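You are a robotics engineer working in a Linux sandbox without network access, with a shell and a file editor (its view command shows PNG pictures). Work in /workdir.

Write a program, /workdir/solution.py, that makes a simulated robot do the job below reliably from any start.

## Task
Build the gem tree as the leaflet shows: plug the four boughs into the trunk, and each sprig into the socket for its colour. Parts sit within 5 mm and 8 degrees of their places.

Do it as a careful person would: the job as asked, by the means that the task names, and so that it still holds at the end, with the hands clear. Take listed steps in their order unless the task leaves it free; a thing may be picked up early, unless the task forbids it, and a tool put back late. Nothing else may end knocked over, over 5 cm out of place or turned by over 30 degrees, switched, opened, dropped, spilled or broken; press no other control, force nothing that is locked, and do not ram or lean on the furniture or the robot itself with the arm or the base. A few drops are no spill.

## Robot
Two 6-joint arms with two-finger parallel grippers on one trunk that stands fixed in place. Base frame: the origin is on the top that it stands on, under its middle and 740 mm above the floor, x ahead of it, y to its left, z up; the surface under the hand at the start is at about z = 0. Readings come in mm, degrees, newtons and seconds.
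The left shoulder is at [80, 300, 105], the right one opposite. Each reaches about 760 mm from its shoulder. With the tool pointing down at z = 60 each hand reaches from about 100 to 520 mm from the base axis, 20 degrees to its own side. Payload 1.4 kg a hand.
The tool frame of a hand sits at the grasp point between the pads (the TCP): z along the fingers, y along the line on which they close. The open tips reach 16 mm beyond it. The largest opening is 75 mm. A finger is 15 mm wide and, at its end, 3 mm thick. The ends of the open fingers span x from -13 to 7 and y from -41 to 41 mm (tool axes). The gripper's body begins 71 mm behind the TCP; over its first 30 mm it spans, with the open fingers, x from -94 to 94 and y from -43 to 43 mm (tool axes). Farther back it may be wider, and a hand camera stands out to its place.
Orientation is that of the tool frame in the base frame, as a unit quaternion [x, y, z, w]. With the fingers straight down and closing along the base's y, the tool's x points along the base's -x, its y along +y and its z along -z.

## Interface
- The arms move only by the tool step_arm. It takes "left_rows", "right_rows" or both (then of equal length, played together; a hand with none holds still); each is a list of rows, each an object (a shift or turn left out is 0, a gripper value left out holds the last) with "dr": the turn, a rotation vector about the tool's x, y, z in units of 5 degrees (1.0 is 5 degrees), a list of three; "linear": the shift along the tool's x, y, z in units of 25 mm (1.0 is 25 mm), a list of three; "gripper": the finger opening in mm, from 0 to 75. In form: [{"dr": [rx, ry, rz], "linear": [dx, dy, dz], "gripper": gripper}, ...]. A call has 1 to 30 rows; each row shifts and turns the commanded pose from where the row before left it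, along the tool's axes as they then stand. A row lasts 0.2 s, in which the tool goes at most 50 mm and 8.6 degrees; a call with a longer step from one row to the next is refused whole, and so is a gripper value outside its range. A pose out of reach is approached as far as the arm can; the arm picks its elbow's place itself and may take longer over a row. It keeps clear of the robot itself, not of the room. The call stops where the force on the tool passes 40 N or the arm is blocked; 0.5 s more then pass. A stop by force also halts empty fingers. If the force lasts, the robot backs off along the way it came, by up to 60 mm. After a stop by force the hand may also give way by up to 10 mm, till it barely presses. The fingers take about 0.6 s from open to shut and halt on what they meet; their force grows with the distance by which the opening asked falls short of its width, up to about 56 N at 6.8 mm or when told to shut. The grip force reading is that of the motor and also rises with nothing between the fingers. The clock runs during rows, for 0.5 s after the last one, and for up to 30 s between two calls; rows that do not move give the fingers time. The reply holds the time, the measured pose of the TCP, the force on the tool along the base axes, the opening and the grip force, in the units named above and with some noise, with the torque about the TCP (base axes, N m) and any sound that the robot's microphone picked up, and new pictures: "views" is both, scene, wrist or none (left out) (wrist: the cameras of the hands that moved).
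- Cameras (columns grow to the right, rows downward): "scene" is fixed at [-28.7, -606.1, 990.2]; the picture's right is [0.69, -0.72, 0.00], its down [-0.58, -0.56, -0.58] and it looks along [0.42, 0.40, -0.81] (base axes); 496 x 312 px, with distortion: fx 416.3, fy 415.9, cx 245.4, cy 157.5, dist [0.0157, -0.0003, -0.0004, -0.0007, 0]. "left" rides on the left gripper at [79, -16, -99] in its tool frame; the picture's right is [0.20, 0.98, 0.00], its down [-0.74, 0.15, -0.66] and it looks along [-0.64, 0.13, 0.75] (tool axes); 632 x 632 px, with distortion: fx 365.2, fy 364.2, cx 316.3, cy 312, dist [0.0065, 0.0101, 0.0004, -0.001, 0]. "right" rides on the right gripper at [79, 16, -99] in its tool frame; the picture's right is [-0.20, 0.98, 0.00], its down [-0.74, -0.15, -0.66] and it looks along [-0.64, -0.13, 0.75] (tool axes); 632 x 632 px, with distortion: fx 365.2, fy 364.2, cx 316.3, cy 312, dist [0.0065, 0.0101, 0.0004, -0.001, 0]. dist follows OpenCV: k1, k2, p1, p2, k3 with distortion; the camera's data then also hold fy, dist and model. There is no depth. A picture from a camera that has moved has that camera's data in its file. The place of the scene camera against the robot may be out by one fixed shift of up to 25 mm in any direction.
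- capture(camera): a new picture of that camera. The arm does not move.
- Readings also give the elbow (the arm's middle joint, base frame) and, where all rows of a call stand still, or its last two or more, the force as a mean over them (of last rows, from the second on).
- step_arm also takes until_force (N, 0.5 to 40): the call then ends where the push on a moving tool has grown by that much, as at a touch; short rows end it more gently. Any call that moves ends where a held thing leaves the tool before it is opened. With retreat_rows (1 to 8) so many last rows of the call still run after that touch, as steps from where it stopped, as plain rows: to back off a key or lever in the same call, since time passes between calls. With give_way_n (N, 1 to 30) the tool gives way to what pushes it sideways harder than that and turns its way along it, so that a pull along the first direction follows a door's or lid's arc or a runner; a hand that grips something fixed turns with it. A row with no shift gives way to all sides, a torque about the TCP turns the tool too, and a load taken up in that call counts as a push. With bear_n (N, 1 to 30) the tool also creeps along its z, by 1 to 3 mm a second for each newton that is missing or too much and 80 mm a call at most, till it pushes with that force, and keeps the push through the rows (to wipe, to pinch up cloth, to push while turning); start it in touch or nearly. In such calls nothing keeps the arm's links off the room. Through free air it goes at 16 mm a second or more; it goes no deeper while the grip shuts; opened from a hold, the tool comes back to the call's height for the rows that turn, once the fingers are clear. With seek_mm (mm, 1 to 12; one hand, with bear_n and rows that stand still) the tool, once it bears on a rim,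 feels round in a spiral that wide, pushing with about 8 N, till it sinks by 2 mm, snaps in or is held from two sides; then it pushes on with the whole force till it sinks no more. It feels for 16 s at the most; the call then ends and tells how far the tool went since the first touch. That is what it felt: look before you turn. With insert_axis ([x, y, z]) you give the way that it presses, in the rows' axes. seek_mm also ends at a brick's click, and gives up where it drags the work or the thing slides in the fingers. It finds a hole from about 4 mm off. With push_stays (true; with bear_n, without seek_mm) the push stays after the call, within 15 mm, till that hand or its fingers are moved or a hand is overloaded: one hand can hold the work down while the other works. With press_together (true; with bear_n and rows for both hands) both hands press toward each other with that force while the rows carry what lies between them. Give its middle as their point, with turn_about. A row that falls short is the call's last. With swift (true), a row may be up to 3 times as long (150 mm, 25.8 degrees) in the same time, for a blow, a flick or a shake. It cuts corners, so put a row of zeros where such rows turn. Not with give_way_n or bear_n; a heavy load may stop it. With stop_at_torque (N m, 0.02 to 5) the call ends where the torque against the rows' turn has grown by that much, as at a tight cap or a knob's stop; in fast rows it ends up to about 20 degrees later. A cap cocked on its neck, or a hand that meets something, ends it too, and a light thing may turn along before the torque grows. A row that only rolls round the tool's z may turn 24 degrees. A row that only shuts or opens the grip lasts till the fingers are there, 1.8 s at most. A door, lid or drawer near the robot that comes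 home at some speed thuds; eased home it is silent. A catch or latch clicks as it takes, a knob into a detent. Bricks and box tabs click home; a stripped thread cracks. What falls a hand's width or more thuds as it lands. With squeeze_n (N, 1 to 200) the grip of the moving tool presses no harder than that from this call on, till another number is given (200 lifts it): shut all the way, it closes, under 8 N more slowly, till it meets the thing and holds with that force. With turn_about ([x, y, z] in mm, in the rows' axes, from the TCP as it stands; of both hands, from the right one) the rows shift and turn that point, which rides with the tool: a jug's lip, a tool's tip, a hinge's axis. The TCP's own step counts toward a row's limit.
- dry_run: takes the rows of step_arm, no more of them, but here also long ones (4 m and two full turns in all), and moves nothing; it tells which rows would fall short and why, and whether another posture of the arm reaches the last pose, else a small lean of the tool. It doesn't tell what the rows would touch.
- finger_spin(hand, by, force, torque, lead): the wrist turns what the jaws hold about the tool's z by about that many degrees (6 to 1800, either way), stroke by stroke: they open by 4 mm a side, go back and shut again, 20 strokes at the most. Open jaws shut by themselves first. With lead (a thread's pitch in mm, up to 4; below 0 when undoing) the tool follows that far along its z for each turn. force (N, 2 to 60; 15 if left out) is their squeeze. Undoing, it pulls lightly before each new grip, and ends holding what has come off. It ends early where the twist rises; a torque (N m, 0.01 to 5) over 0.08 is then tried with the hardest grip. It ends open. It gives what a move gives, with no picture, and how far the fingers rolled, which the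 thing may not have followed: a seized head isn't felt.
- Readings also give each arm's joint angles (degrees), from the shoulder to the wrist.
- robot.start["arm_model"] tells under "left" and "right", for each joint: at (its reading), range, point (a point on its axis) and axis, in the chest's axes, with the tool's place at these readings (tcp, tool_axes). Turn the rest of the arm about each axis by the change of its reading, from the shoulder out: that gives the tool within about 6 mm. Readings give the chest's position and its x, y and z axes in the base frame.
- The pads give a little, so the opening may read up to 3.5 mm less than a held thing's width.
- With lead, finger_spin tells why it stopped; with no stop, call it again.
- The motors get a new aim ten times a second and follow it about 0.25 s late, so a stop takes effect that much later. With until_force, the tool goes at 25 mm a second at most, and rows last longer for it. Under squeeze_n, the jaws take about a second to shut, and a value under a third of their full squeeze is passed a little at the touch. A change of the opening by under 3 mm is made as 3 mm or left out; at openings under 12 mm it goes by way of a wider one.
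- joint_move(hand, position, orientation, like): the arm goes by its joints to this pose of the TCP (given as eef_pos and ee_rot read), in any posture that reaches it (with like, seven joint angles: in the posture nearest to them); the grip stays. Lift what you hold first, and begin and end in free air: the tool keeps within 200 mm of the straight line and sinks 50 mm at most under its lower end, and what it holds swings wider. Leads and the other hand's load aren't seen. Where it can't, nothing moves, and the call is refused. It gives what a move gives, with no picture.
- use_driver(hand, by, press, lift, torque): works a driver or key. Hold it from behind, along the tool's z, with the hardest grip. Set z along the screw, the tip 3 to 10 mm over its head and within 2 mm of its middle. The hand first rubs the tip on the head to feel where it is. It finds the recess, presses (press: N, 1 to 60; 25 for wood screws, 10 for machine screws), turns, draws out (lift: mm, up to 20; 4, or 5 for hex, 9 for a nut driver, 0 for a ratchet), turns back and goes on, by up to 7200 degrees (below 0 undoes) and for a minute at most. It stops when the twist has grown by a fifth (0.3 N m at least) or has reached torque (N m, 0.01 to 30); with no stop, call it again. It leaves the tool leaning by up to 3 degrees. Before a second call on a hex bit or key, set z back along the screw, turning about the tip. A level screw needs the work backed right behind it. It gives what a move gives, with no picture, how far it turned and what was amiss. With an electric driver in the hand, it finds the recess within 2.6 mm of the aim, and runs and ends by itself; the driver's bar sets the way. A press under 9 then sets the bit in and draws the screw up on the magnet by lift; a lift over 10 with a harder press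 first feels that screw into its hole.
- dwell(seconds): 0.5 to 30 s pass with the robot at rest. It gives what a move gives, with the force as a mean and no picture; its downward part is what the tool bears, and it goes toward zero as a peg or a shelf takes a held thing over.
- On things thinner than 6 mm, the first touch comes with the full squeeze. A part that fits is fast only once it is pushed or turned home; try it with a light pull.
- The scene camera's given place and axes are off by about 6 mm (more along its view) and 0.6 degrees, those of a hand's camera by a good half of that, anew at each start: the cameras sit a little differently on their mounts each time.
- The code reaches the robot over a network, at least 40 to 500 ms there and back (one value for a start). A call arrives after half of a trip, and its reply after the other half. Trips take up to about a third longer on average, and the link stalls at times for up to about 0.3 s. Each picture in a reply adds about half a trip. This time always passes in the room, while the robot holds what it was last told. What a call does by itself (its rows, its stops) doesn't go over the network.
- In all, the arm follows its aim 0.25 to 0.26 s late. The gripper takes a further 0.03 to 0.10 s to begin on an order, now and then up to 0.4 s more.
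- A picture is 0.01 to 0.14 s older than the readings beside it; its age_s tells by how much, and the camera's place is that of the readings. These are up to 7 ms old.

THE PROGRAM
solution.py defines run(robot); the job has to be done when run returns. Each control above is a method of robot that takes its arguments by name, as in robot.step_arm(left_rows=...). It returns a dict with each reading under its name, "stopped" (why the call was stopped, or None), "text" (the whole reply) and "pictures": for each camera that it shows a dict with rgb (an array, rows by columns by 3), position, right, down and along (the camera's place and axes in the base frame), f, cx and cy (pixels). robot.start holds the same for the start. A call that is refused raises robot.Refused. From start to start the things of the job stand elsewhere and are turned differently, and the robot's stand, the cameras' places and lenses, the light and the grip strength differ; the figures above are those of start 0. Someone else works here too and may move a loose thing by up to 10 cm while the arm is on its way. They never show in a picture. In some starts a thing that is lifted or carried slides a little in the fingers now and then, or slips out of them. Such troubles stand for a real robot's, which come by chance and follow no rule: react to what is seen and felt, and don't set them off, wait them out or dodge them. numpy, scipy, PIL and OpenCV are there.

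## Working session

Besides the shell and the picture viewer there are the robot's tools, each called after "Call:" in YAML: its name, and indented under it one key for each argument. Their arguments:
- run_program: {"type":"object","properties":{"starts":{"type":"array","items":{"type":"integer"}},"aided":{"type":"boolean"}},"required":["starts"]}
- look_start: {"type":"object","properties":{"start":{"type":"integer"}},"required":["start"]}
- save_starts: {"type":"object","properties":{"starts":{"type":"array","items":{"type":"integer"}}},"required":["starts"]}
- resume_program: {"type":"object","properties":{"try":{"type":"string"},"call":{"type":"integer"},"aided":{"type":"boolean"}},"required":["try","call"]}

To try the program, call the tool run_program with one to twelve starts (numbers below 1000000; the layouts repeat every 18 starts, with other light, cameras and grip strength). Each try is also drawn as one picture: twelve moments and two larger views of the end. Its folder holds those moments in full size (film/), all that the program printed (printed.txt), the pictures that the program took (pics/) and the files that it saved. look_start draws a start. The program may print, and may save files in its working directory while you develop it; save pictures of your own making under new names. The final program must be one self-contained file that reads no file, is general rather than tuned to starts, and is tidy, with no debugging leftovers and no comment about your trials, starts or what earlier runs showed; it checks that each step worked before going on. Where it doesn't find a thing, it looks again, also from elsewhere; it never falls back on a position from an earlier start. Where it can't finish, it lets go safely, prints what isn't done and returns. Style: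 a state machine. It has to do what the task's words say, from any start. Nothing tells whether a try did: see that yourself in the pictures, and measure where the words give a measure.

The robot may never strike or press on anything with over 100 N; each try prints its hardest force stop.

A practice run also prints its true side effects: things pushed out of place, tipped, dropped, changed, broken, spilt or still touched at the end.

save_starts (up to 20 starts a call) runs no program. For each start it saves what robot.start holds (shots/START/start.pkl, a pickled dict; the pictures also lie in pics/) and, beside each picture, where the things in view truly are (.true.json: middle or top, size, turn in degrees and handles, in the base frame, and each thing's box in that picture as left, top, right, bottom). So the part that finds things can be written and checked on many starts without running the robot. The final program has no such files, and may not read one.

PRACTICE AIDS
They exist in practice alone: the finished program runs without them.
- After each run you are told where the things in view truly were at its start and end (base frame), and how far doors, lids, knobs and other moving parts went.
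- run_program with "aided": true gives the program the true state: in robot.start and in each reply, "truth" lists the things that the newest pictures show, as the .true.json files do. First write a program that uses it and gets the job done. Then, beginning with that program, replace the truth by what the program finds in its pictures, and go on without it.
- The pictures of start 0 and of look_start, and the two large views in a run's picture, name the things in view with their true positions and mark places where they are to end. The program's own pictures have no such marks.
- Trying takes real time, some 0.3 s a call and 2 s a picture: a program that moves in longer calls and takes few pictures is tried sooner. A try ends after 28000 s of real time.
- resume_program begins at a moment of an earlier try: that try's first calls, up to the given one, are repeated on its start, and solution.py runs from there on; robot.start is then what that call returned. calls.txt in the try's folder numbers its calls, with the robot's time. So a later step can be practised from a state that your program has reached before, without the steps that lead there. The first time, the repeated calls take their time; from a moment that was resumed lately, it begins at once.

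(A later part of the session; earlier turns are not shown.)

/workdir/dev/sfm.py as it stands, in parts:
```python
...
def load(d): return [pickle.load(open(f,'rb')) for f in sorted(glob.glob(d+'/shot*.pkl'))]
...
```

View /workdir/v/a.png

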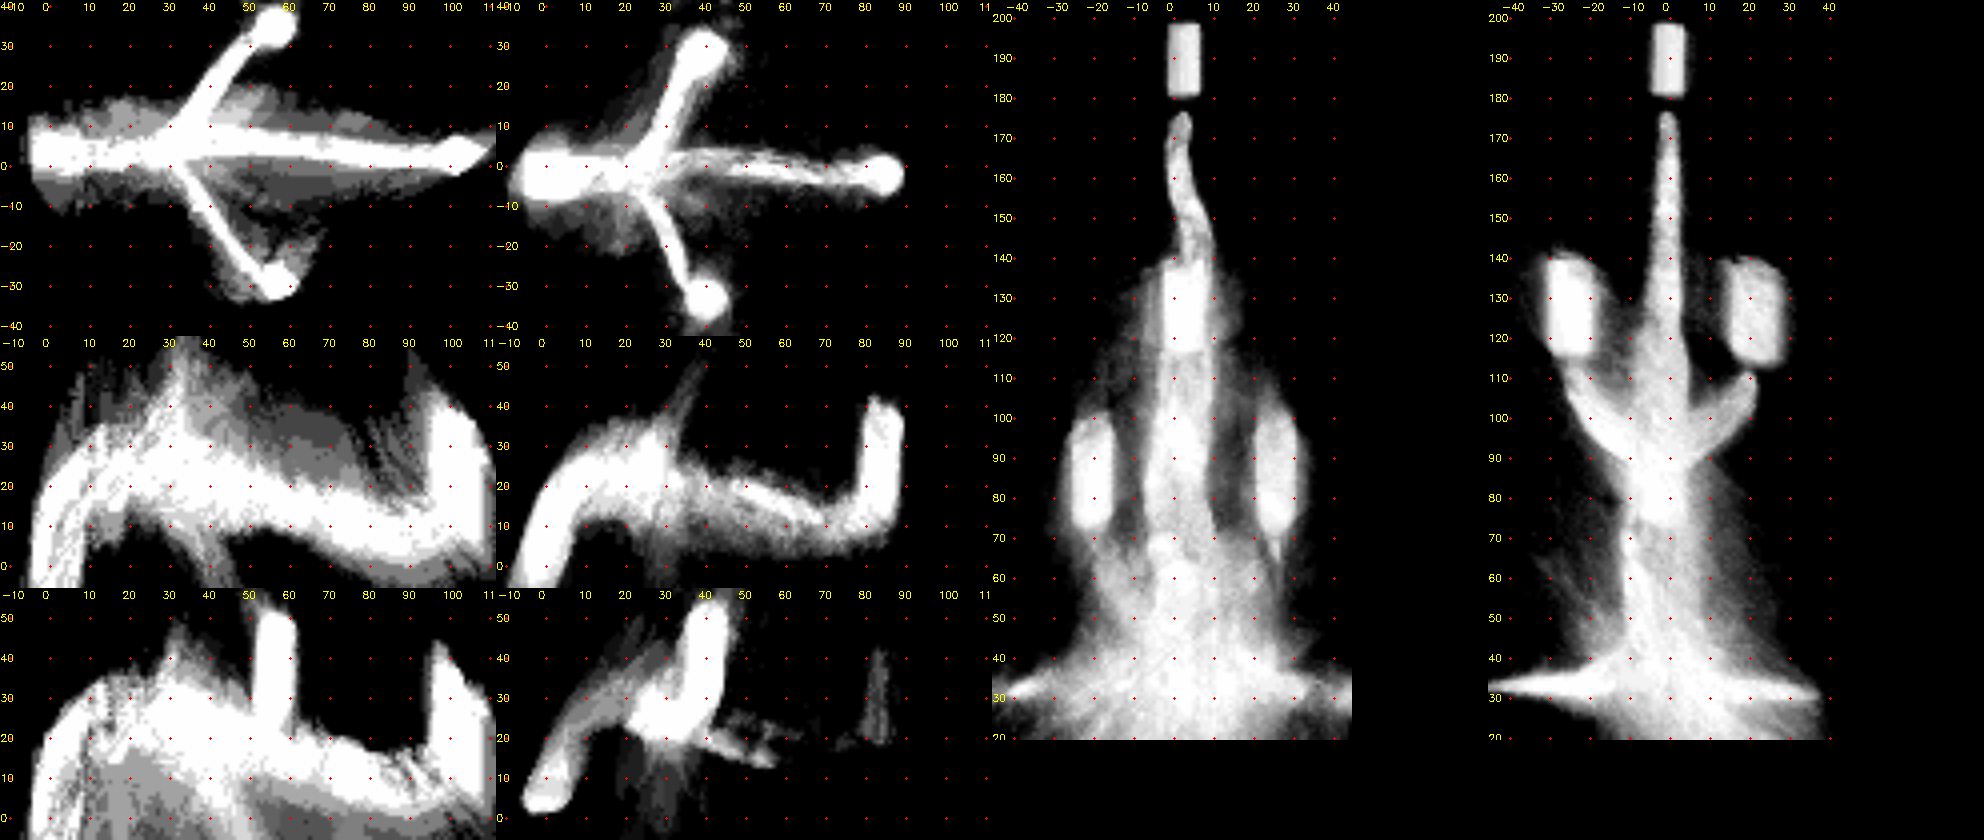

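```bash
cd /workdir; ls; ls dev runs; cat dev/kin.py
```

```text
chk.py
dev
mont.py
pics
runs
shots
solution.py
start0
v
dev:
armfit.py
ba.py
ba2.py
carve.py
e1.py
e2.py
e3.py
e4.py
gen3.py
kin.py
plan3.pkl
sfm.py
sheet.py
t.py
vw.py

runs:
002_start1
003_start12
004_start12
005_start12
006_start12
import numpy as np
from scipy.spatial.transform import Rotation as Rot
np.set_printoptions(precision=2,suppress=True,linewidth=170)
def rx(a): return Rot.from_rotvec([a,0,0],degrees=True).as_matrix()
def ry(a): return Rot.from_rotvec([0,a,0],degrees=True).as_matrix()
def rz(a): return Rot.from_rotvec([0,0,a],degrees=True).as_matrix()
M=np.diag([1.,-1,1])
LO=np.array([-148,-88,2,-88,2,-118.]);HI=np.array([173,118,175,88,178,118.])
def pose(R,p):
    T=np.eye(4);T[:3,:3]=R;T[:3,3]=p;return T
def fk(h,q):
    A=rz(q[0]);p=np.array([60,-300,105.])+A@[20,0,0]
    p=p+A@ry(q[1])@[0,0,264];p=p+A@ry(q[1]+q[2])@[-60,0,245]
    B=A@ry(q[1]+q[2]+q[3]);p=p+B@[0,0,74]
    R=B@rx(q[4]-90)@rz(q[5]);p=p+R@[44,0,166.3]
    return pose(R,p) if h=='right' else pose(M@R@M,M@p)
def ik(h,T):
    R,p=T[:3,:3],T[:3,3]
    if h=='left':R,p=M@R@M,M@p
    W=p-R@[44,0,166.3]-[60,-300,105.]
    q1=np.degrees(np.arctan2(W[1],W[0]));S=rz(-q1)@R
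    q5=90-np.degrees(np.arcsin(np.clip(S[1,2],-1,1)));pt=np.arctan2(S[0,2],S[2,2])%(2*np.pi);q6=np.degrees(np.arctan2(S[1,0],S[1,1]))
    r=np.hypot(W[0],W[1])-20-74*np.sin(pt);z=W[2]-74*np.cos(pt)
    L=np.hypot(60,245);c=(r*r+z*z-264**2-L*L)/(2*264*L)
    if abs(c)>1:return None
    e=np.arccos(c);q2=np.degrees(np.arctan2(r,z)-np.arctan2(L*np.sin(e),264+L*c));q3=np.degrees(e+np.arctan2(60,245))
    q=np.array([q1,q2,q3,np.degrees(pt)-q2-q3,q5,q6])
    return q if (q>LO).all() and (q<HI).all() else None
def tool(p,az=0,tilt=0,roll=0):
    return pose(rz(az)@ry(180-tilt)@rz(roll),p)
def meas(r,h): return pose(Rot.from_quat(r[h+'_ee_rot']).as_matrix(),r[h+'_eef_pos'])
def joints(r,h): return np.delete(r[h+'_joint angles'],2)
def rv(R): return Rot.from_matrix(R[:3,:3]).as_rotvec(degrees=True)
def rvm(v): return Rot.from_rotvec(v,degrees=True).as_matrix()
inv=np.linalg.inv
CAM={'right':pose(rvm([-29.5,-36.27,96.8]),[79,16,-100]),'left':pose(rvm([-34.3,-27.96,74.7]),[79,-16,-100])}
def row(A,B,g=None):
    D=inv(A)@B;r={'dr':list(rv(D)/5),'linear':list(D[:3,3]/25)}
    if g is not None:r['gripper']=g
    return r
def look(h,eye,at,roll=0):
    """tool pose so that the camera at eye looks at `at`; picture 'down' is about world up"""
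    eye=np.array(eye,float);a=np.array(at,float)-eye;a/=np.linalg.norm(a)
    d=np.array([0,0,1.])-a*a[2];d/=np.linalg.norm(d);r=np.cross(d,a)
    return pose(np.array([r,d,a]).T@rz(roll),eye)@inv(CAM[h])
def aim(h,at,dist,az,tilt,roll=0,px=(316,200)):
    R=tool([0,0,0],az,tilt,roll)
    ray=np.array([(px[0]-316)/365,(px[1]-312)/365,1]);ray*=dist/np.linalg.norm(ray)
    loc=(CAM[h]@np.r_[ray,1])[:3]
    R[:3,3]=np.array(at)-R[:3,:3]@loc
    return R
import pickle
class Arm:
    def __init__(s,robot,h):
        s.robot=robot;s.h=h;s.r=robot.start;s.cmd=meas(s.r,h);s.cmd=pose(tool([0,0,0])[:3,:3],s.cmd[:3,3]);s.g=75;s.n=0
    def play(s,poses,**kw):
        rows=[];A=s.cmd
        for B in poses: rows.append(row(A,B,s.g));A=B
        for i in range(0,len(rows),30):
            s.r=s.robot.step_arm(**{s.h+'_rows':rows[i:i+30]},**kw)
            if s.r['stopped']: print('STOP',s.r['stopped']);s.cmd=meas(s.r,s.h);return s.r
        s.cmd=A;return s.r
    def movej(s,T,speed=35):
        a,b=ik(s.h,s.cmd),ik(s.h,T)
        if b is None: print('unreachable',T[:3,3]);return None
        if a is None: a=joints(s.r,s.h)
        n=1
        while True:
            P=[fk(s.h,a+(b-a)*(k/n)) for k in range(n+1)]
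            if all(np.linalg.norm(P[k+1][:3,3]-P[k][:3,3])<speed and np.linalg.norm(rv(inv(P[k])@P[k+1]))<6 for k in range(n)):break
            n+=1
        return s.play(P[1:])
    def movel(s,T,speed=20,**kw):
        A=s.cmd;w=rv(inv(A)@T);n=int(max(np.linalg.norm(T[:3,3]-A[:3,3])/speed,np.linalg.norm(w)/5))+1
        return s.play([pose(A[:3,:3]@rvm(w*k/n),A[:3,3]+(T[:3,3]-A[:3,3])*k/n) for k in range(1,n+1)],**kw)
    def snap(s,tag='',cam=None):
        r=s.robot.step_arm(**{s.h+'_rows':[{},{}]},views='wrist') if cam is None else s.robot.capture(camera=cam)
        if cam is None: s.r=r
        d={k:v for k,v in s.r.items() if k!='pictures'};d['pic']=r['pictures'][cam or s.h];d['cmd']=s.cmd;d['hand']=cam or s.h;d['tag']=tag;d['truth']=r.get('truth')
        Arm.count=getattr(Arm,'count',0)+1
        pickle.dump(d,open(f'shot{Arm.count:03d}.pkl','wb'))
        E=inv(s.cmd)@meas(s.r,s.h)
        print('shot',Arm.count,tag,s.h,round(s.r['t'],1),'err',E[:3,3],rv(E),'q',joints(s.r,s.h),'F',np.array(s.r[s.h+'_force']))
        return d
def body(h,q):
    T=fk(h,q);s=1 if h=='right' else -1
    P=[(x,y*k,z,r) for k in(1,-1) for x,y,z,r in((-3,40,8,10),(-12,42,-15,18),(-25,45,-45,28),(-65,45,-60,25),(-5,50,-60,20))]
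    P+=[(-44,0,-90,55),(-44,0,-140,35),(-44,0,-180,35),(-100,0,-166,38),(79,16*s,-104,22),(45,10*s,-118,10),(10,5*s,-132,10)]
    P=np.array(P,float);P[:,:3]=P[:,:3]@T[:3,:3].T+T[:3,3]
    return P
def clear12(h,q):
    P=body(h,q);c,r=P[:,:3],P[:,3]
    def box(lo,hi): return np.linalg.norm(np.maximum(np.maximum(lo-c,c-hi),0),axis=1)
    d=[box(np.array([365,-25,0]),np.array([435,45,150])),box(np.array([392,0,0]),np.array([410,20,200])),box(np.array([325,-85,0]),np.array([475,100,50])),
       box(np.array([130,160,0]),np.array([450,360,70])),box(np.array([200,-360,0]),np.array([540,-220,75])),c[:,2],
       np.maximum((490-c[:,0])*.85+c[:,2]*.5,c[:,2]-290),box(np.array([200,380,0]),np.array([460,900,110])),
       np.hypot(c[:,0]-60,c[:,1]-300)-70+np.maximum(c[:,2]-200,0),np.hypot(c[:,0]-60,c[:,1]+300)-70+np.maximum(c[:,2]-200,0),np.hypot(c[:,0]+20,c[:,1])-90]
    return (np.min(d,0)-r).min()
def tour(h,cands,q0,clear,hub,m=22):
    ok=lambda a,b:all(clear(h,a+(b-a)*t)>m for t in np.linspace(0,1,20)[1:])
    out=[];Q=list(cands);q=q0
    while Q:
        i=np.argmin([np.abs(x-q).max() for x in Q]);n=Q.pop(i)
        if ok(q,n): out.append((n,1))
        elif ok(q,hub) and ok(hub,n): out+=[(hub,0),(n,1)]
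        else: continue
        q=n
    assert ok(q,hub)
    return out+[(hub,0)]
BAND=np.array([.3,.67,.6,.49,.45,.3])
def grav(q):
    def pts(q):
        A=rz(q[0]);p0=A@[20,0,0];p1=p0+A@ry(q[1])@[0,0,264];p2=p1+A@ry(q[1]+q[2])@[-60,0,245];B=A@ry(q[1]+q[2]+q[3]);p3=p2+B@[0,0,74];R=B@rx(q[4]-90)@rz(q[5])
        return np.array([(p0+p1)/2,(p1+p2)/2,p3+B@[-40,0,0],p3+R@[0,0,15],p3+R@[0,0,70]])
    m=np.array([1.2,1.0,.46,.35,.6]);V=lambda q:(pts(q)[:,2]*m).sum()*9.81e-3
    return np.array([-(V(q+.5*np.eye(6)[j])-V(q-.5*np.eye(6)[j]))/np.radians(1) for j in range(6)])
class CArm(Arm):
    def __init__(s,robot,h,th):
        Arm.__init__(s,robot,h);s.th=th[24*(h=='left'):];s.cmd=fk(h,np.delete(robot.start['arm_model'][h]['at'],2))
    def off(s,q): return s.th[:6]+s.th[6:12]*grav(q)
    def now(s): q=joints(s.r,s.h);return fk(s.h,q+s.off(q))
    def raw(s,T): q=ik(s.h,T);return q-s.off(q)
    def go(s,T,lin=False,settle=0,**kw):
        q=s.raw(T);(s.movel if lin else s.movej)(fk(s.h,q),**kw)
        for k in range(settle):
            e=q-joints(s.r,s.h);D=inv(T)@s.now();print('   settle',D[:3,3],rv(D),e)
            if np.linalg.norm(D[:3,3])<.7:break
            s.play([fk(s.h,ik(s.h,s.cmd)+e)])
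    def say(s,tag=''):
        r=s.r;h=s.h;print(tag,h[0],round(r['t'],1),s.now()[:3,3],'cmd-meas',s.cmd[:3,3]-r[h+'_eef_pos'],'F',np.array(r.get(h+'_mean force',r[h+'_force'])),'open',r[h+'_opening'],r[h+'_finger_force'],r['stopped'] or '',[l for l in r['text'].split('\n') if not l.startswith(('left','right','chest','t:'))])
def up(T,d):
    T=T.copy();T[:3,3]+=[0,0,d] if np.isscalar(d) else d;return T
```

```bash
cd /workdir; cat dev/sfm.py dev/ba2.py dev/vw.py dev/sheet.py; cat dev/e4.py
```

```text
from kin import *
import cv2,glob,sys
from scipy.optimize import least_squares
from scipy.sparse import lil_matrix
def campose(p): 
    R=np.array([p['right'],p['down'],p['along']]).T;U,_,V=np.linalg.svd(R);return pose(U@V,p['position'])
def Kof(p): return np.array([[p['f'],0,p['cx']],[0,p['fy'],p['cy']],[0,0,1]])
def load(d): return [pickle.load(open(f,'rb')) for f in sorted(glob.glob(d+'/shot*.pkl'))]
def gripmask(S):
    g=np.array([cv2.cvtColor(s['pic']['rgb'],cv2.COLOR_RGB2GRAY) for s in S]).astype(float)
    m=(np.percentile(g,60,axis=0)<75).astype(np.uint8);m[:200]=0
    return 255*(1-cv2.dilate(m,np.ones((13,13))))
if __name__=='__main__':
    d=sys.argv[1];S=load(d);n=len(S)
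    masks={h:gripmask([s for s in S if s['hand']==h]) for h in set(s['hand'] for s in S)}
    sift=cv2.SIFT_create(2500,contrastThreshold=.012);F=[]
    for s in S:
        p=s['pic'];k,de=sift.detectAndCompute(cv2.cvtColor(p['rgb'],cv2.COLOR_RGB2GRAY),masks[s['hand']])
        de=np.sqrt(de/de.sum(1,keepdims=True))
        x=cv2.undistortPoints(np.array([a.pt for a in k])[:,None]-.25,Kof(p),np.array(p['dist']))[:,0]
        F.append((x,de))
    C=[campose(s['pic']) for s in S]
    par={}
    def find(a):
        while par.setdefault(a,a)!=a: par[a]=par[par[a]];a=par[a]
        return a
    for i in range(n):
        for j in range(i):
            if C[i][:3,2]@C[j][:3,2]<.55: continue
            D=F[i][1]@F[j][1].T;o=np.argpartition(-D,1,axis=1)[:,:2];b=np.take_along_axis(D,o,1);dd=np.sqrt(np.maximum(2-2*b,0))
            a=np.where((dd[:,0]<.78*dd[:,1])&(D.argmax(0)[o[:,0]]==np.arange(len(D))))[0];b=o[a,0]
            if len(a)<12: continue
            u=np.c_[F[i][0][a],np.ones(len(a))]@C[i][:3,:3].T;v=np.c_[F[j][0][b],np.ones(len(a))]@C[j][:3,:3].T
            t=C[j][:3,3]-C[i][:3,3];nn=np.cross(u,t);nn/=np.linalg.norm(nn,axis=1,keepdims=True)
            g=np.abs((nn*v).sum(1))<.15;a,b=a[g],b[g]
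            if len(a)<12: continue
            E,m=cv2.findEssentialMat(F[i][0][a],F[j][0][b],np.eye(3),cv2.RANSAC,.999,.8/365)
            if m is None or m.sum()<12: continue
            for x,y in zip(a[m[:,0]>0],b[m[:,0]>0]): par[find((i,x))]=find((j,y))
    tr={}
    for a in list(par): tr.setdefault(find(a),[]).append(a)
    tr=[t for t in tr.values() if len(t)>=3 and len({a[0] for a in t})==len(t)]
    obs=np.array([(k,i,*F[i][0][x]) for k,t in enumerate(tr) for i,x in t])
    pickle.dump((obs,C),open(d+'/tracks.pkl','wb'));print(len(tr),len(obs),np.bincount(obs[:,1].astype(int)))
from ba import *
import scipy.sparse as sp_
from scipy.linalg import block_diag
def grav(q):
    def pts(q):
        A=rz(q[0]);p0=A@[20,0,0];p1=p0+A@ry(q[1])@[0,0,264];p2=p1+A@ry(q[1]+q[2])@[-60,0,245];B=A@ry(q[1]+q[2]+q[3]);p3=p2+B@[0,0,74];R=B@rx(q[4]-90)@rz(q[5])
        return np.array([(p0+p1)/2,(p1+p2)/2,p3+B@[-40,0,0],p3+R@[0,0,15],p3+R@[0,0,70]])
    m=np.array([1.2,1.0,.46,.35,.6]);V=lambda q:(pts(q)[:,2]*m).sum()*9.81e-3
    return np.array([-(V(q+.5*np.eye(6)[j])-V(q-.5*np.eye(6)[j]))/np.radians(1) for j in range(6)])
def solve(S,obs,sp=.3,sr=.06,th=None):
    n=len(S);Q=[joints(s,s['hand']) for s in S];G=[grav(q) for q in Q]
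    dq=[np.tanh((Q[a]-joints(S[a-1],S[a]['hand']))/.5) for a in range(n)]
    def model(th,a):
        h=S[a]['hand'];x=th[24*(h=='left'):]
        return fk(h,Q[a]+x[:6]+x[6:12]*G[a]+x[12:18]*dq[a])@CAM[h]@pose(rvm(x[21:24]),x[18:21])
    sig=np.tile(np.r_[[2]*6,.1,.1,.1,.5,.5,.5,[.15]*6,[3]*3,[.7]*3],2)
    th=np.zeros(48) if th is None else th
    C=np.array([model(th,a) for a in range(n)]);k=obs[:,0].astype(int);i=obs[:,1].astype(int);X=tri(obs,C);m=len(X)
    vec=lambda D:np.r_[D[:3,3],np.radians(rv(D))]
    for it,c in enumerate([20]*4+[8]*4+[3]*4+[1.2]*5+[.7]*8):
        if it in(4,8): X=tri(obs,C)
        R=C[i,:3,:3];P=np.einsum('nji,nj->ni',R,X[k]-C[i,:3,3]);z=np.maximum(P[:,2],20)
        r=(P[:,:2]/z[:,None]-obs[:,2:])*365;e=np.linalg.norm(r,axis=1);w=1/(1+(e/c)**2)*(P[:,2]>40)*(P[:,2]<2000)/(c*.8)**2
        Jp=np.zeros((len(k),2,3));Jp[:,0,0]=Jp[:,1,1]=365/z;Jp[:,:,2]=-365*P[:,:2]/z[:,None]**2
        JX=Jp@R.transpose(0,2,1);JC=np.concatenate([-Jp,Jp@skew(P)],2)
        V=np.zeros((m,3,3))+1e-4*np.eye(3);np.add.at(V,k,w[:,None,None]*JX.transpose(0,2,1)@JX);gx=np.zeros((m,3));np.add.at(gx,k,w[:,None]*np.einsum('nij,ni->nj',JX,r))
        U=np.zeros((n,6,6));np.add.at(U,i,w[:,None,None]*JC.transpose(0,2,1)@JC);gc=np.zeros((n,6));np.add.at(gc,i,w[:,None]*np.einsum('nij,ni->nj',JC,r))
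        Wb=w[:,None,None]*JC.transpose(0,2,1)@JX
        W=sp_.coo_matrix((Wb.ravel(),(np.broadcast_to((i[:,None]*6+np.arange(6))[:,:,None],Wb.shape).ravel(),np.broadcast_to((k[:,None]*3+np.arange(3))[:,None],Wb.shape).ravel())),shape=(6*n,3*m)).tocsr()
        Vi=sp_.bsr_matrix((np.linalg.inv(V),np.arange(m),np.arange(m+1))).tocsr()
        H=block_diag(block_diag(*U)-(W@Vi@W.T).toarray(),np.diag(1/sig**2));g=np.r_[gc.ravel()-W@(Vi@gx.ravel()),th/sig**2]
        pw=np.diag(np.r_[[1/sp**2]*3,[1/np.radians(sr)**2]*3]);res=[]
        for a in range(n):
            M0=model(th,a);rr=vec(inv(M0)@C[a]);res.append(rr);J=np.zeros((6,6*n+48));J[:,6*a:6*a+6]=np.eye(6);o=24*(S[a]['hand']=='left')
            for j in range(o,o+24): J[:,6*n+j]=-vec(inv(M0)@model(th+1e-3*np.eye(48)[j],a))/1e-3
            H+=J.T@pw@J;g+=J.T@pw@rr
        d=-np.linalg.solve(H,g);dc=d[:6*n];th=th+d[6*n:];dx=-Vi@(gx.ravel()+W.T@dc);X=X+dx.reshape(-1,3)
        for a,dd in enumerate(dc.reshape(-1,6)): C[a]=C[a]@pose(Rot.from_rotvec(dd[3:]).as_matrix(),dd[:3])
    print('median',np.median(e),'inl',(e<1.5).mean(),'pose res',np.std(res,0)*[1,1,1,57,57,57]);print(th.reshape(8,6))
    return C,X,e,th
if __name__=='__main__':
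    d=sys.argv[1];obs,C0=pickle.load(open(d+'/tracks.pkl','rb'));S=load(d);C,X,e,th=solve(S,obs)
    pickle.dump((C,X,e,th),open(d+'/ba2.pkl','wb'))
    good=np.bincount(obs[e<.8,0].astype(int),minlength=len(X))>=4;P=X[good]
    L=P[(P[:,0]>470)&(P[:,0]<750)&(P[:,1]>-20)&(P[:,1]<380)&(P[:,2]>10)]
    w=np.ones(len(L))
    for _ in range(20):
        c=np.average(L,0,w);nrm=np.linalg.svd((L-c)*w[:,None],full_matrices=False)[2][2];r=(L-c)@nrm;w=1/(1+r**2)
    print('leaflet',c,nrm,np.median(abs(r)),L[abs(r)<1].min(0),L[abs(r)<1].max(0))
    im=np.full((900,1400,3),255,np.uint8)
    for p in P:
        cv2.circle(im,(int(700-p[1]),int(880-p[0])),1,(int(np.clip(255-p[2],0,255)),0,int(np.clip(p[2]*1.2,0,255))),-1)
    cv2.imwrite('../v/a.png',im)
from sfm import *
def proj(p,C,X):
    P=(np.atleast_2d(X)-C[:3,3])@C[:3,:3]
    return cv2.projectPoints(P.astype(float),np.zeros(3),np.zeros(3),Kof(p),np.array(p['dist']))[0][:,0]
def plane(p,C,O,U,V,w,h,res):
    """picture resampled on the plane O+uU+vV (u right, v up), mm"""
    u,v=np.meshgrid(np.arange(w[0],w[1],1/res),np.arange(h[1],h[0],-1/res))
    X=np.array(O)+u[...,None]*U+v[...,None]*V
    m=proj(p,C,X.reshape(-1,3)).reshape(*u.shape,2).astype(np.float32)
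    return cv2.remap(p['rgb'][:,:,::-1],m,None,cv2.INTER_CUBIC)
def facing(p,C,O,w,h,res,lines=(),grid=10,label='',top=False):
    """view on the upright plane through O that faces the camera (or level plane); lines are 3d polylines"""
    O=np.array(O,float);d=O-C[:3,3];U=np.cross(d,[0,0,1.]);U/=np.linalg.norm(U);V=np.array([0,0,1.])
    if top is True: V=np.cross(U,d);V/=np.linalg.norm(V)
    elif top is not False: U,V=top
    im=np.ascontiguousarray(plane(p,C,O,U,V,w,h,res));N=np.cross(U,V)
    if grid:
        for a in range(-300,300,grid):
            x=int((a-w[0])*res);y=int((h[1]-a)*res)
            cv2.line(im,(x,0),(x,8),(255,255,0),1);cv2.line(im,(0,y),(8,y),(255,255,0),1)
            cv2.putText(im,str(a),(x-8,20),0,.33,(255,255,0),1);cv2.putText(im,str(a),(10,y+3),0,.33,(255,255,0),1)
    for L in lines:
        L=np.atleast_2d(L);r=L-C[:3,3];Y=C[:3,3]+r*((d@N)/(r@N))[:,None]-O
        q=np.c_[(Y@U-w[0])*res,(h[1]-Y@V)*res]
        if len(q)==1: cv2.circle(im,tuple(int(round(v)) for v in q[0]),1,(255,255,0),-1)
        else: cv2.polylines(im,[np.round(q*16).astype(np.int32)],False,(255,255,0),1,cv2.LINE_AA,4)
    cv2.putText(im,label,(25,im.shape[0]-6),0,.5,(0,255,255),1)
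    return im
def sheet(ims,cols,name='a'):
    H=max(i.shape[0] for i in ims);W=max(i.shape[1] for i in ims)
    ims=[cv2.copyMakeBorder(i,0,H-i.shape[0],0,W-i.shape[1],0) for i in ims]
    while len(ims)%cols: ims.append(ims[0]*0)
    cv2.imwrite(f'/workdir/v/{name}.png',np.vstack([np.hstack(ims[i:i+cols]) for i in range(0,len(ims),cols)]))
def dirs(S,C,O):
    out=[]
    for a,s in enumerate(S):
        d=np.array(O)-C[a][:3,3];u=proj(s['pic'],C[a],O)[0]
        if d@C[a][:3,2]>0 and 30<u[0]<600 and (20<u[1]<260 or(230<u[0]<420 and u[1]<450 and u[1]>20)):
            out.append((a,int(np.linalg.norm(d)),int(np.degrees(np.arctan2(d[1],d[0]))),int(np.degrees(np.arctan2(-d[2],np.hypot(*d[:2]))))))
    return out
import sys,pickle,glob,cv2,numpy as np
d=sys.argv[1];ids=eval(sys.argv[2]);cols=int(sys.argv[3]) if len(sys.argv)>3 else 3;sz=int(sys.argv[4]) if len(sys.argv)>4 else 632
ims=[]
for i in ids:
    s=pickle.load(open(f'{d}/shot{i:03d}.pkl','rb'));im=s['pic']['rgb'][:,:,::-1]
    if s['hand']!='scene': im=im[::-1,::-1]
    im=cv2.resize(np.ascontiguousarray(im),(sz,sz),interpolation=cv2.INTER_AREA if sz<632 else cv2.INTER_CUBIC);cv2.putText(im,f"{i} {s['tag']}",(5,20),0,0.6,(0,255,255),2);ims.append(im)
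while len(ims)%cols: ims.append(ims[0]*0)
cv2.imwrite('/workdir/v/a.png',np.vstack([np.hstack(ims[i:i+cols]) for i in range(0,len(ims),cols)]))
def run(robot):
    th=pickle.load(open('/workdir/runs/005_start12/ba2.pkl','rb'))[3]
    R=CArm(robot,'right',th);L=CArm(robot,'left',th)
    R.go(tool([380,-295,200],0,25),1);L.go(tool([380,295,200],0,25),1)
    R.go(tool([330,-295,300],0,55),1)
    # sprig
    G=tool([340.9,259.2,48],0,28);L.g=54
    L.go(up(G,70),settle=3);L.snap('over')
    L.go(G,1,settle=3);L.snap('at');L.say()
    L.g=0;L.play([L.cmd]*6,squeeze_n=20);L.say('shut');L.snap('shut')
    for k in range(8):
        L.movel(up(L.cmd,4));L.say('lift')
    L.snap('lifted')
    L.go(tool([330,200,200],0,28),1);L.snap()
    L.go(tool([300,40,290],-15,45),settle=2);L.snap()
    c=L.now()[:3,3]
    R.go(aim('right',c-[0,0,20],260,85,70,0,(316,180)));R.snap('sprig')
    R.go(aim('right',c-[0,0,20],225,85,80,0,(316,130)));R.snap('sprig')
    R.go(aim('right',c-[0,0,20],260,85,70,0,(316,180)))
    R.go(tool([330,-295,300],0,55));L.go(tool([330,200,200],0,28))
    L.go(up(G,40),settle=3);L.snap('back')
    for k in range(12):
        L.movel(up(L.cmd,-4));L.say('down')
    L.snap('down');L.g=54;L.play([L.cmd]*4);L.snap('open');L.go(up(G,100),1)
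    L.go(tool([330,295,300],0,55))
    # bough
    G=tool([396,-255,42],87,30);R.g=30
    R.go(up(G,130));R.go(up(G,60),1,settle=2);R.snap('over')
    R.go(G,1,settle=3);R.snap('at');R.say()
    R.g=0;R.play([R.cmd]*6,squeeze_n=45);R.say('shut');R.snap('shut')
    for k in range(8):
        R.movel(up(R.cmd,4));R.say('lift')
    R.snap('lifted');R.go(up(G,130),1);R.snap()
    R.go(tool([300,-100,260],20,45));R.snap();c=R.now()[:3,3]
    for az,t in((-70,75),(-95,75),(-70,55)):
        L.go(aim('left',c-[0,0,15],250,az,t,0,(316,160)));L.snap('bough')
    L.go(tool([330,295,300],0,55))
    R.go(up(G,130));R.go(up(G,36),1,settle=3);R.snap('back')
    for k in range(11):
        R.movel(up(R.cmd,-4));R.say('down')
    R.snap('down');R.g=30;R.play([R.cmd]*4);R.snap('open');R.go(up(G,100),1)
```

View /workdir/start0/pics/000_scene.png

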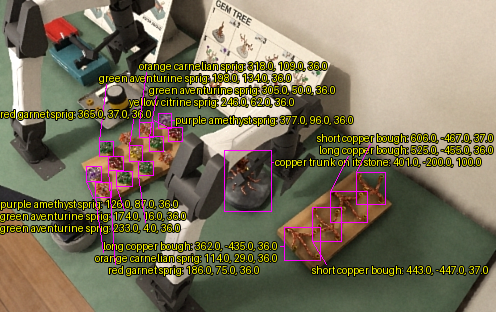

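```bash
cd /workdir; python3 dev/sheet.py runs/005_start12 "[1,8,15,22,30,40]" 3 560; cat shots/12/pics/000_scene.true.json | head -c 1800
```

```text
{"time_s": 0.0, "things": [{"name": "copper trunk on its stone", "centre": [401.0, 10.0, 100.0], "size": [177.0, 139.0, 200.0], "yaw": -91.0, "tilt": 0, "foot_top_z": [0.0, 200.0], "box": [216, 132, 255, 186]}, {"name": "long copper bough", "centre": [247.0, -283.0, 36.0], "size": [111.0, 74.0, 66.0], "yaw": -93.0, "tilt": 3, "foot_top_z": [0.0, 72.0], "box": [286, 149, 302, 162]}, {"name": "long copper bough", "centre": [410.0, -290.0, 36.0], "size": [111.0, 74.0, 66.0], "yaw": -93.0, "tilt": 3, "foot_top_z": [0.0, 72.0], "box": [253, 144, 264, 157]}, {"name": "short copper bough", "centre": [328.0, -289.0, 37.0], "size": [94.0, 72.0, 68.0], "yaw": 87.0, "tilt": 3, "foot_top_z": [0.0, 74.0]}, {"name": "short copper bough", "centre": [492.0, -296.0, 37.0], "size": [94.0, 72.0, 68.0], "yaw": 87.0, "tilt": 3, "foot_top_z": [0.0, 74.0], "box": [238, 141, 252, 152]}, {"name": "yellow citrine sprig", "centre": [291.0, 259.0, 36.0], "size": [42.0, 42.0, 62.0], "yaw": -87.0, "tilt": 0, "foot_top_z": [5.0, 67.0], "box": [229, 187, 241, 201]}, {"name": "purple amethyst sprig", "centre": [169.0, 252.0, 36.0], "size": [42.0, 42.0, 62.0], "yaw": -87.0, "tilt": 0, "foot_top_z": [5.0, 67.0], "box": [264, 191, 275, 206]}, {"name": "green aventurine sprig", "centre": [352.0, 263.0, 36.0], "size": [42.0, 42.0, 62.0], "yaw": -87.0, "tilt": 0, "foot_top_z": [5.0, 67.0], "box": [213, 185, 225, 198]}, {"name": "green aventurine sprig", "centre": [234.0, 196.0, 36.0], "size": [42.0, 42.0, 62.0], "yaw": -87.0, "tilt": 0, "foot_top_z": [5.0, 67.0], "box": [252, 183, 263, 197]}, {"name": "purple amethyst sprig", "centre": [409.0, 327.0, 36.0], "size":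 [42.0, 42.0, 62.0], "yaw": -87.0, "tilt": 0, "foot_top_z": [5.0, 67.0], "box": [190, 188, 202, 198]}, {"name": "green aventurine sprig", "centre"
```

View /workdir/v/a.png

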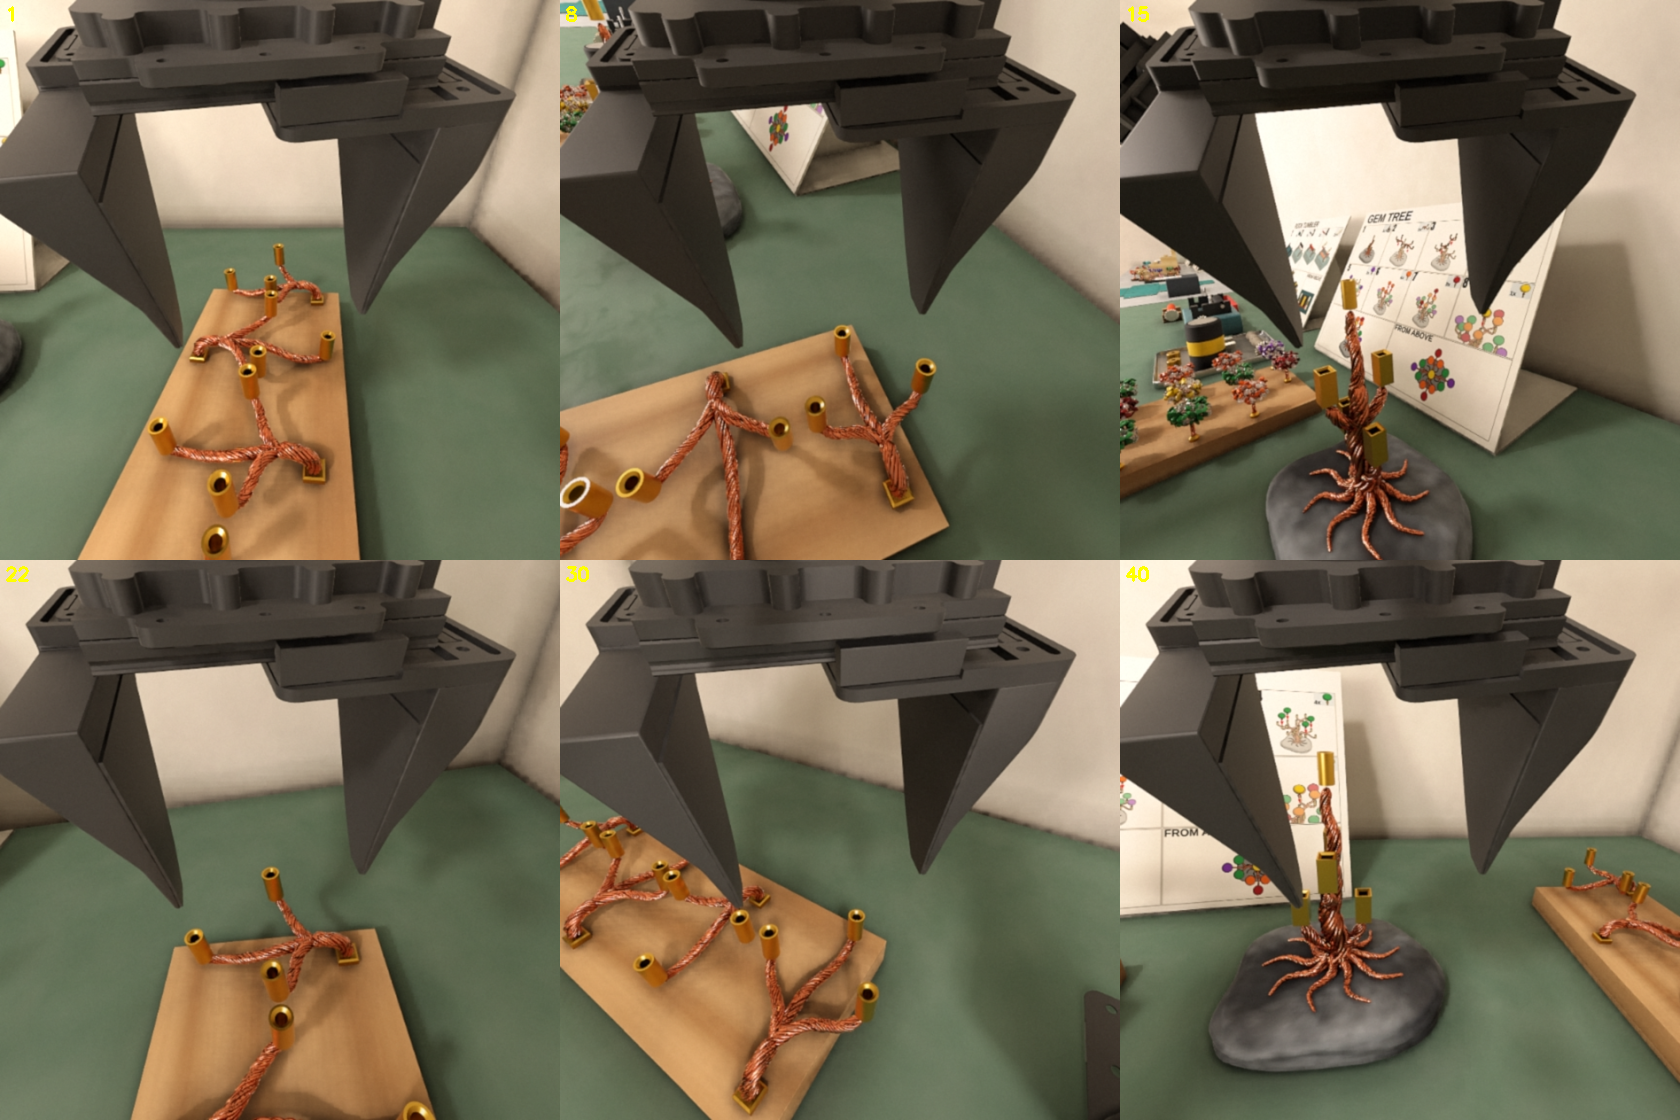

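```bash
cd /workdir; python3 - <<'E'
import sys,pickle,cv2,numpy as np
ims=[]
for d,i in [('005',55),('005',66),('005',78),('006',3),('006',4),('006',15)]:
    s=pickle.load(open(f'runs/{d}_start12/shot{i:03d}.pkl','rb'));im=s['pic']['rgb'][::-1,::-1,::-1]
    ims.append(cv2.resize(np.ascontiguousarray(im),(560,560),interpolation=cv2.INTER_AREA))
cv2.imwrite('v/a.png',np.vstack([np.hstack(ims[:3]),np.hstack(ims[3:])]))
ims=[]
import glob
for k in range(18):
    im=cv2.imread(f'shots/{k}/pics/000_left.png')[::-1,::-1];im2=cv2.imread(f'shots/{k}/pics/000_right.png')[::-1,::-1]
    ims.append(cv2.resize(np.hstack([im,im2])[200:],(540,185),interpolation=cv2.INTER_AREA))
cv2.imwrite('v/b.png',np.vstack([np.hstack(ims[i:i+3]) for i in range(0,18,3)]))
E
```

```text
(no output)
```

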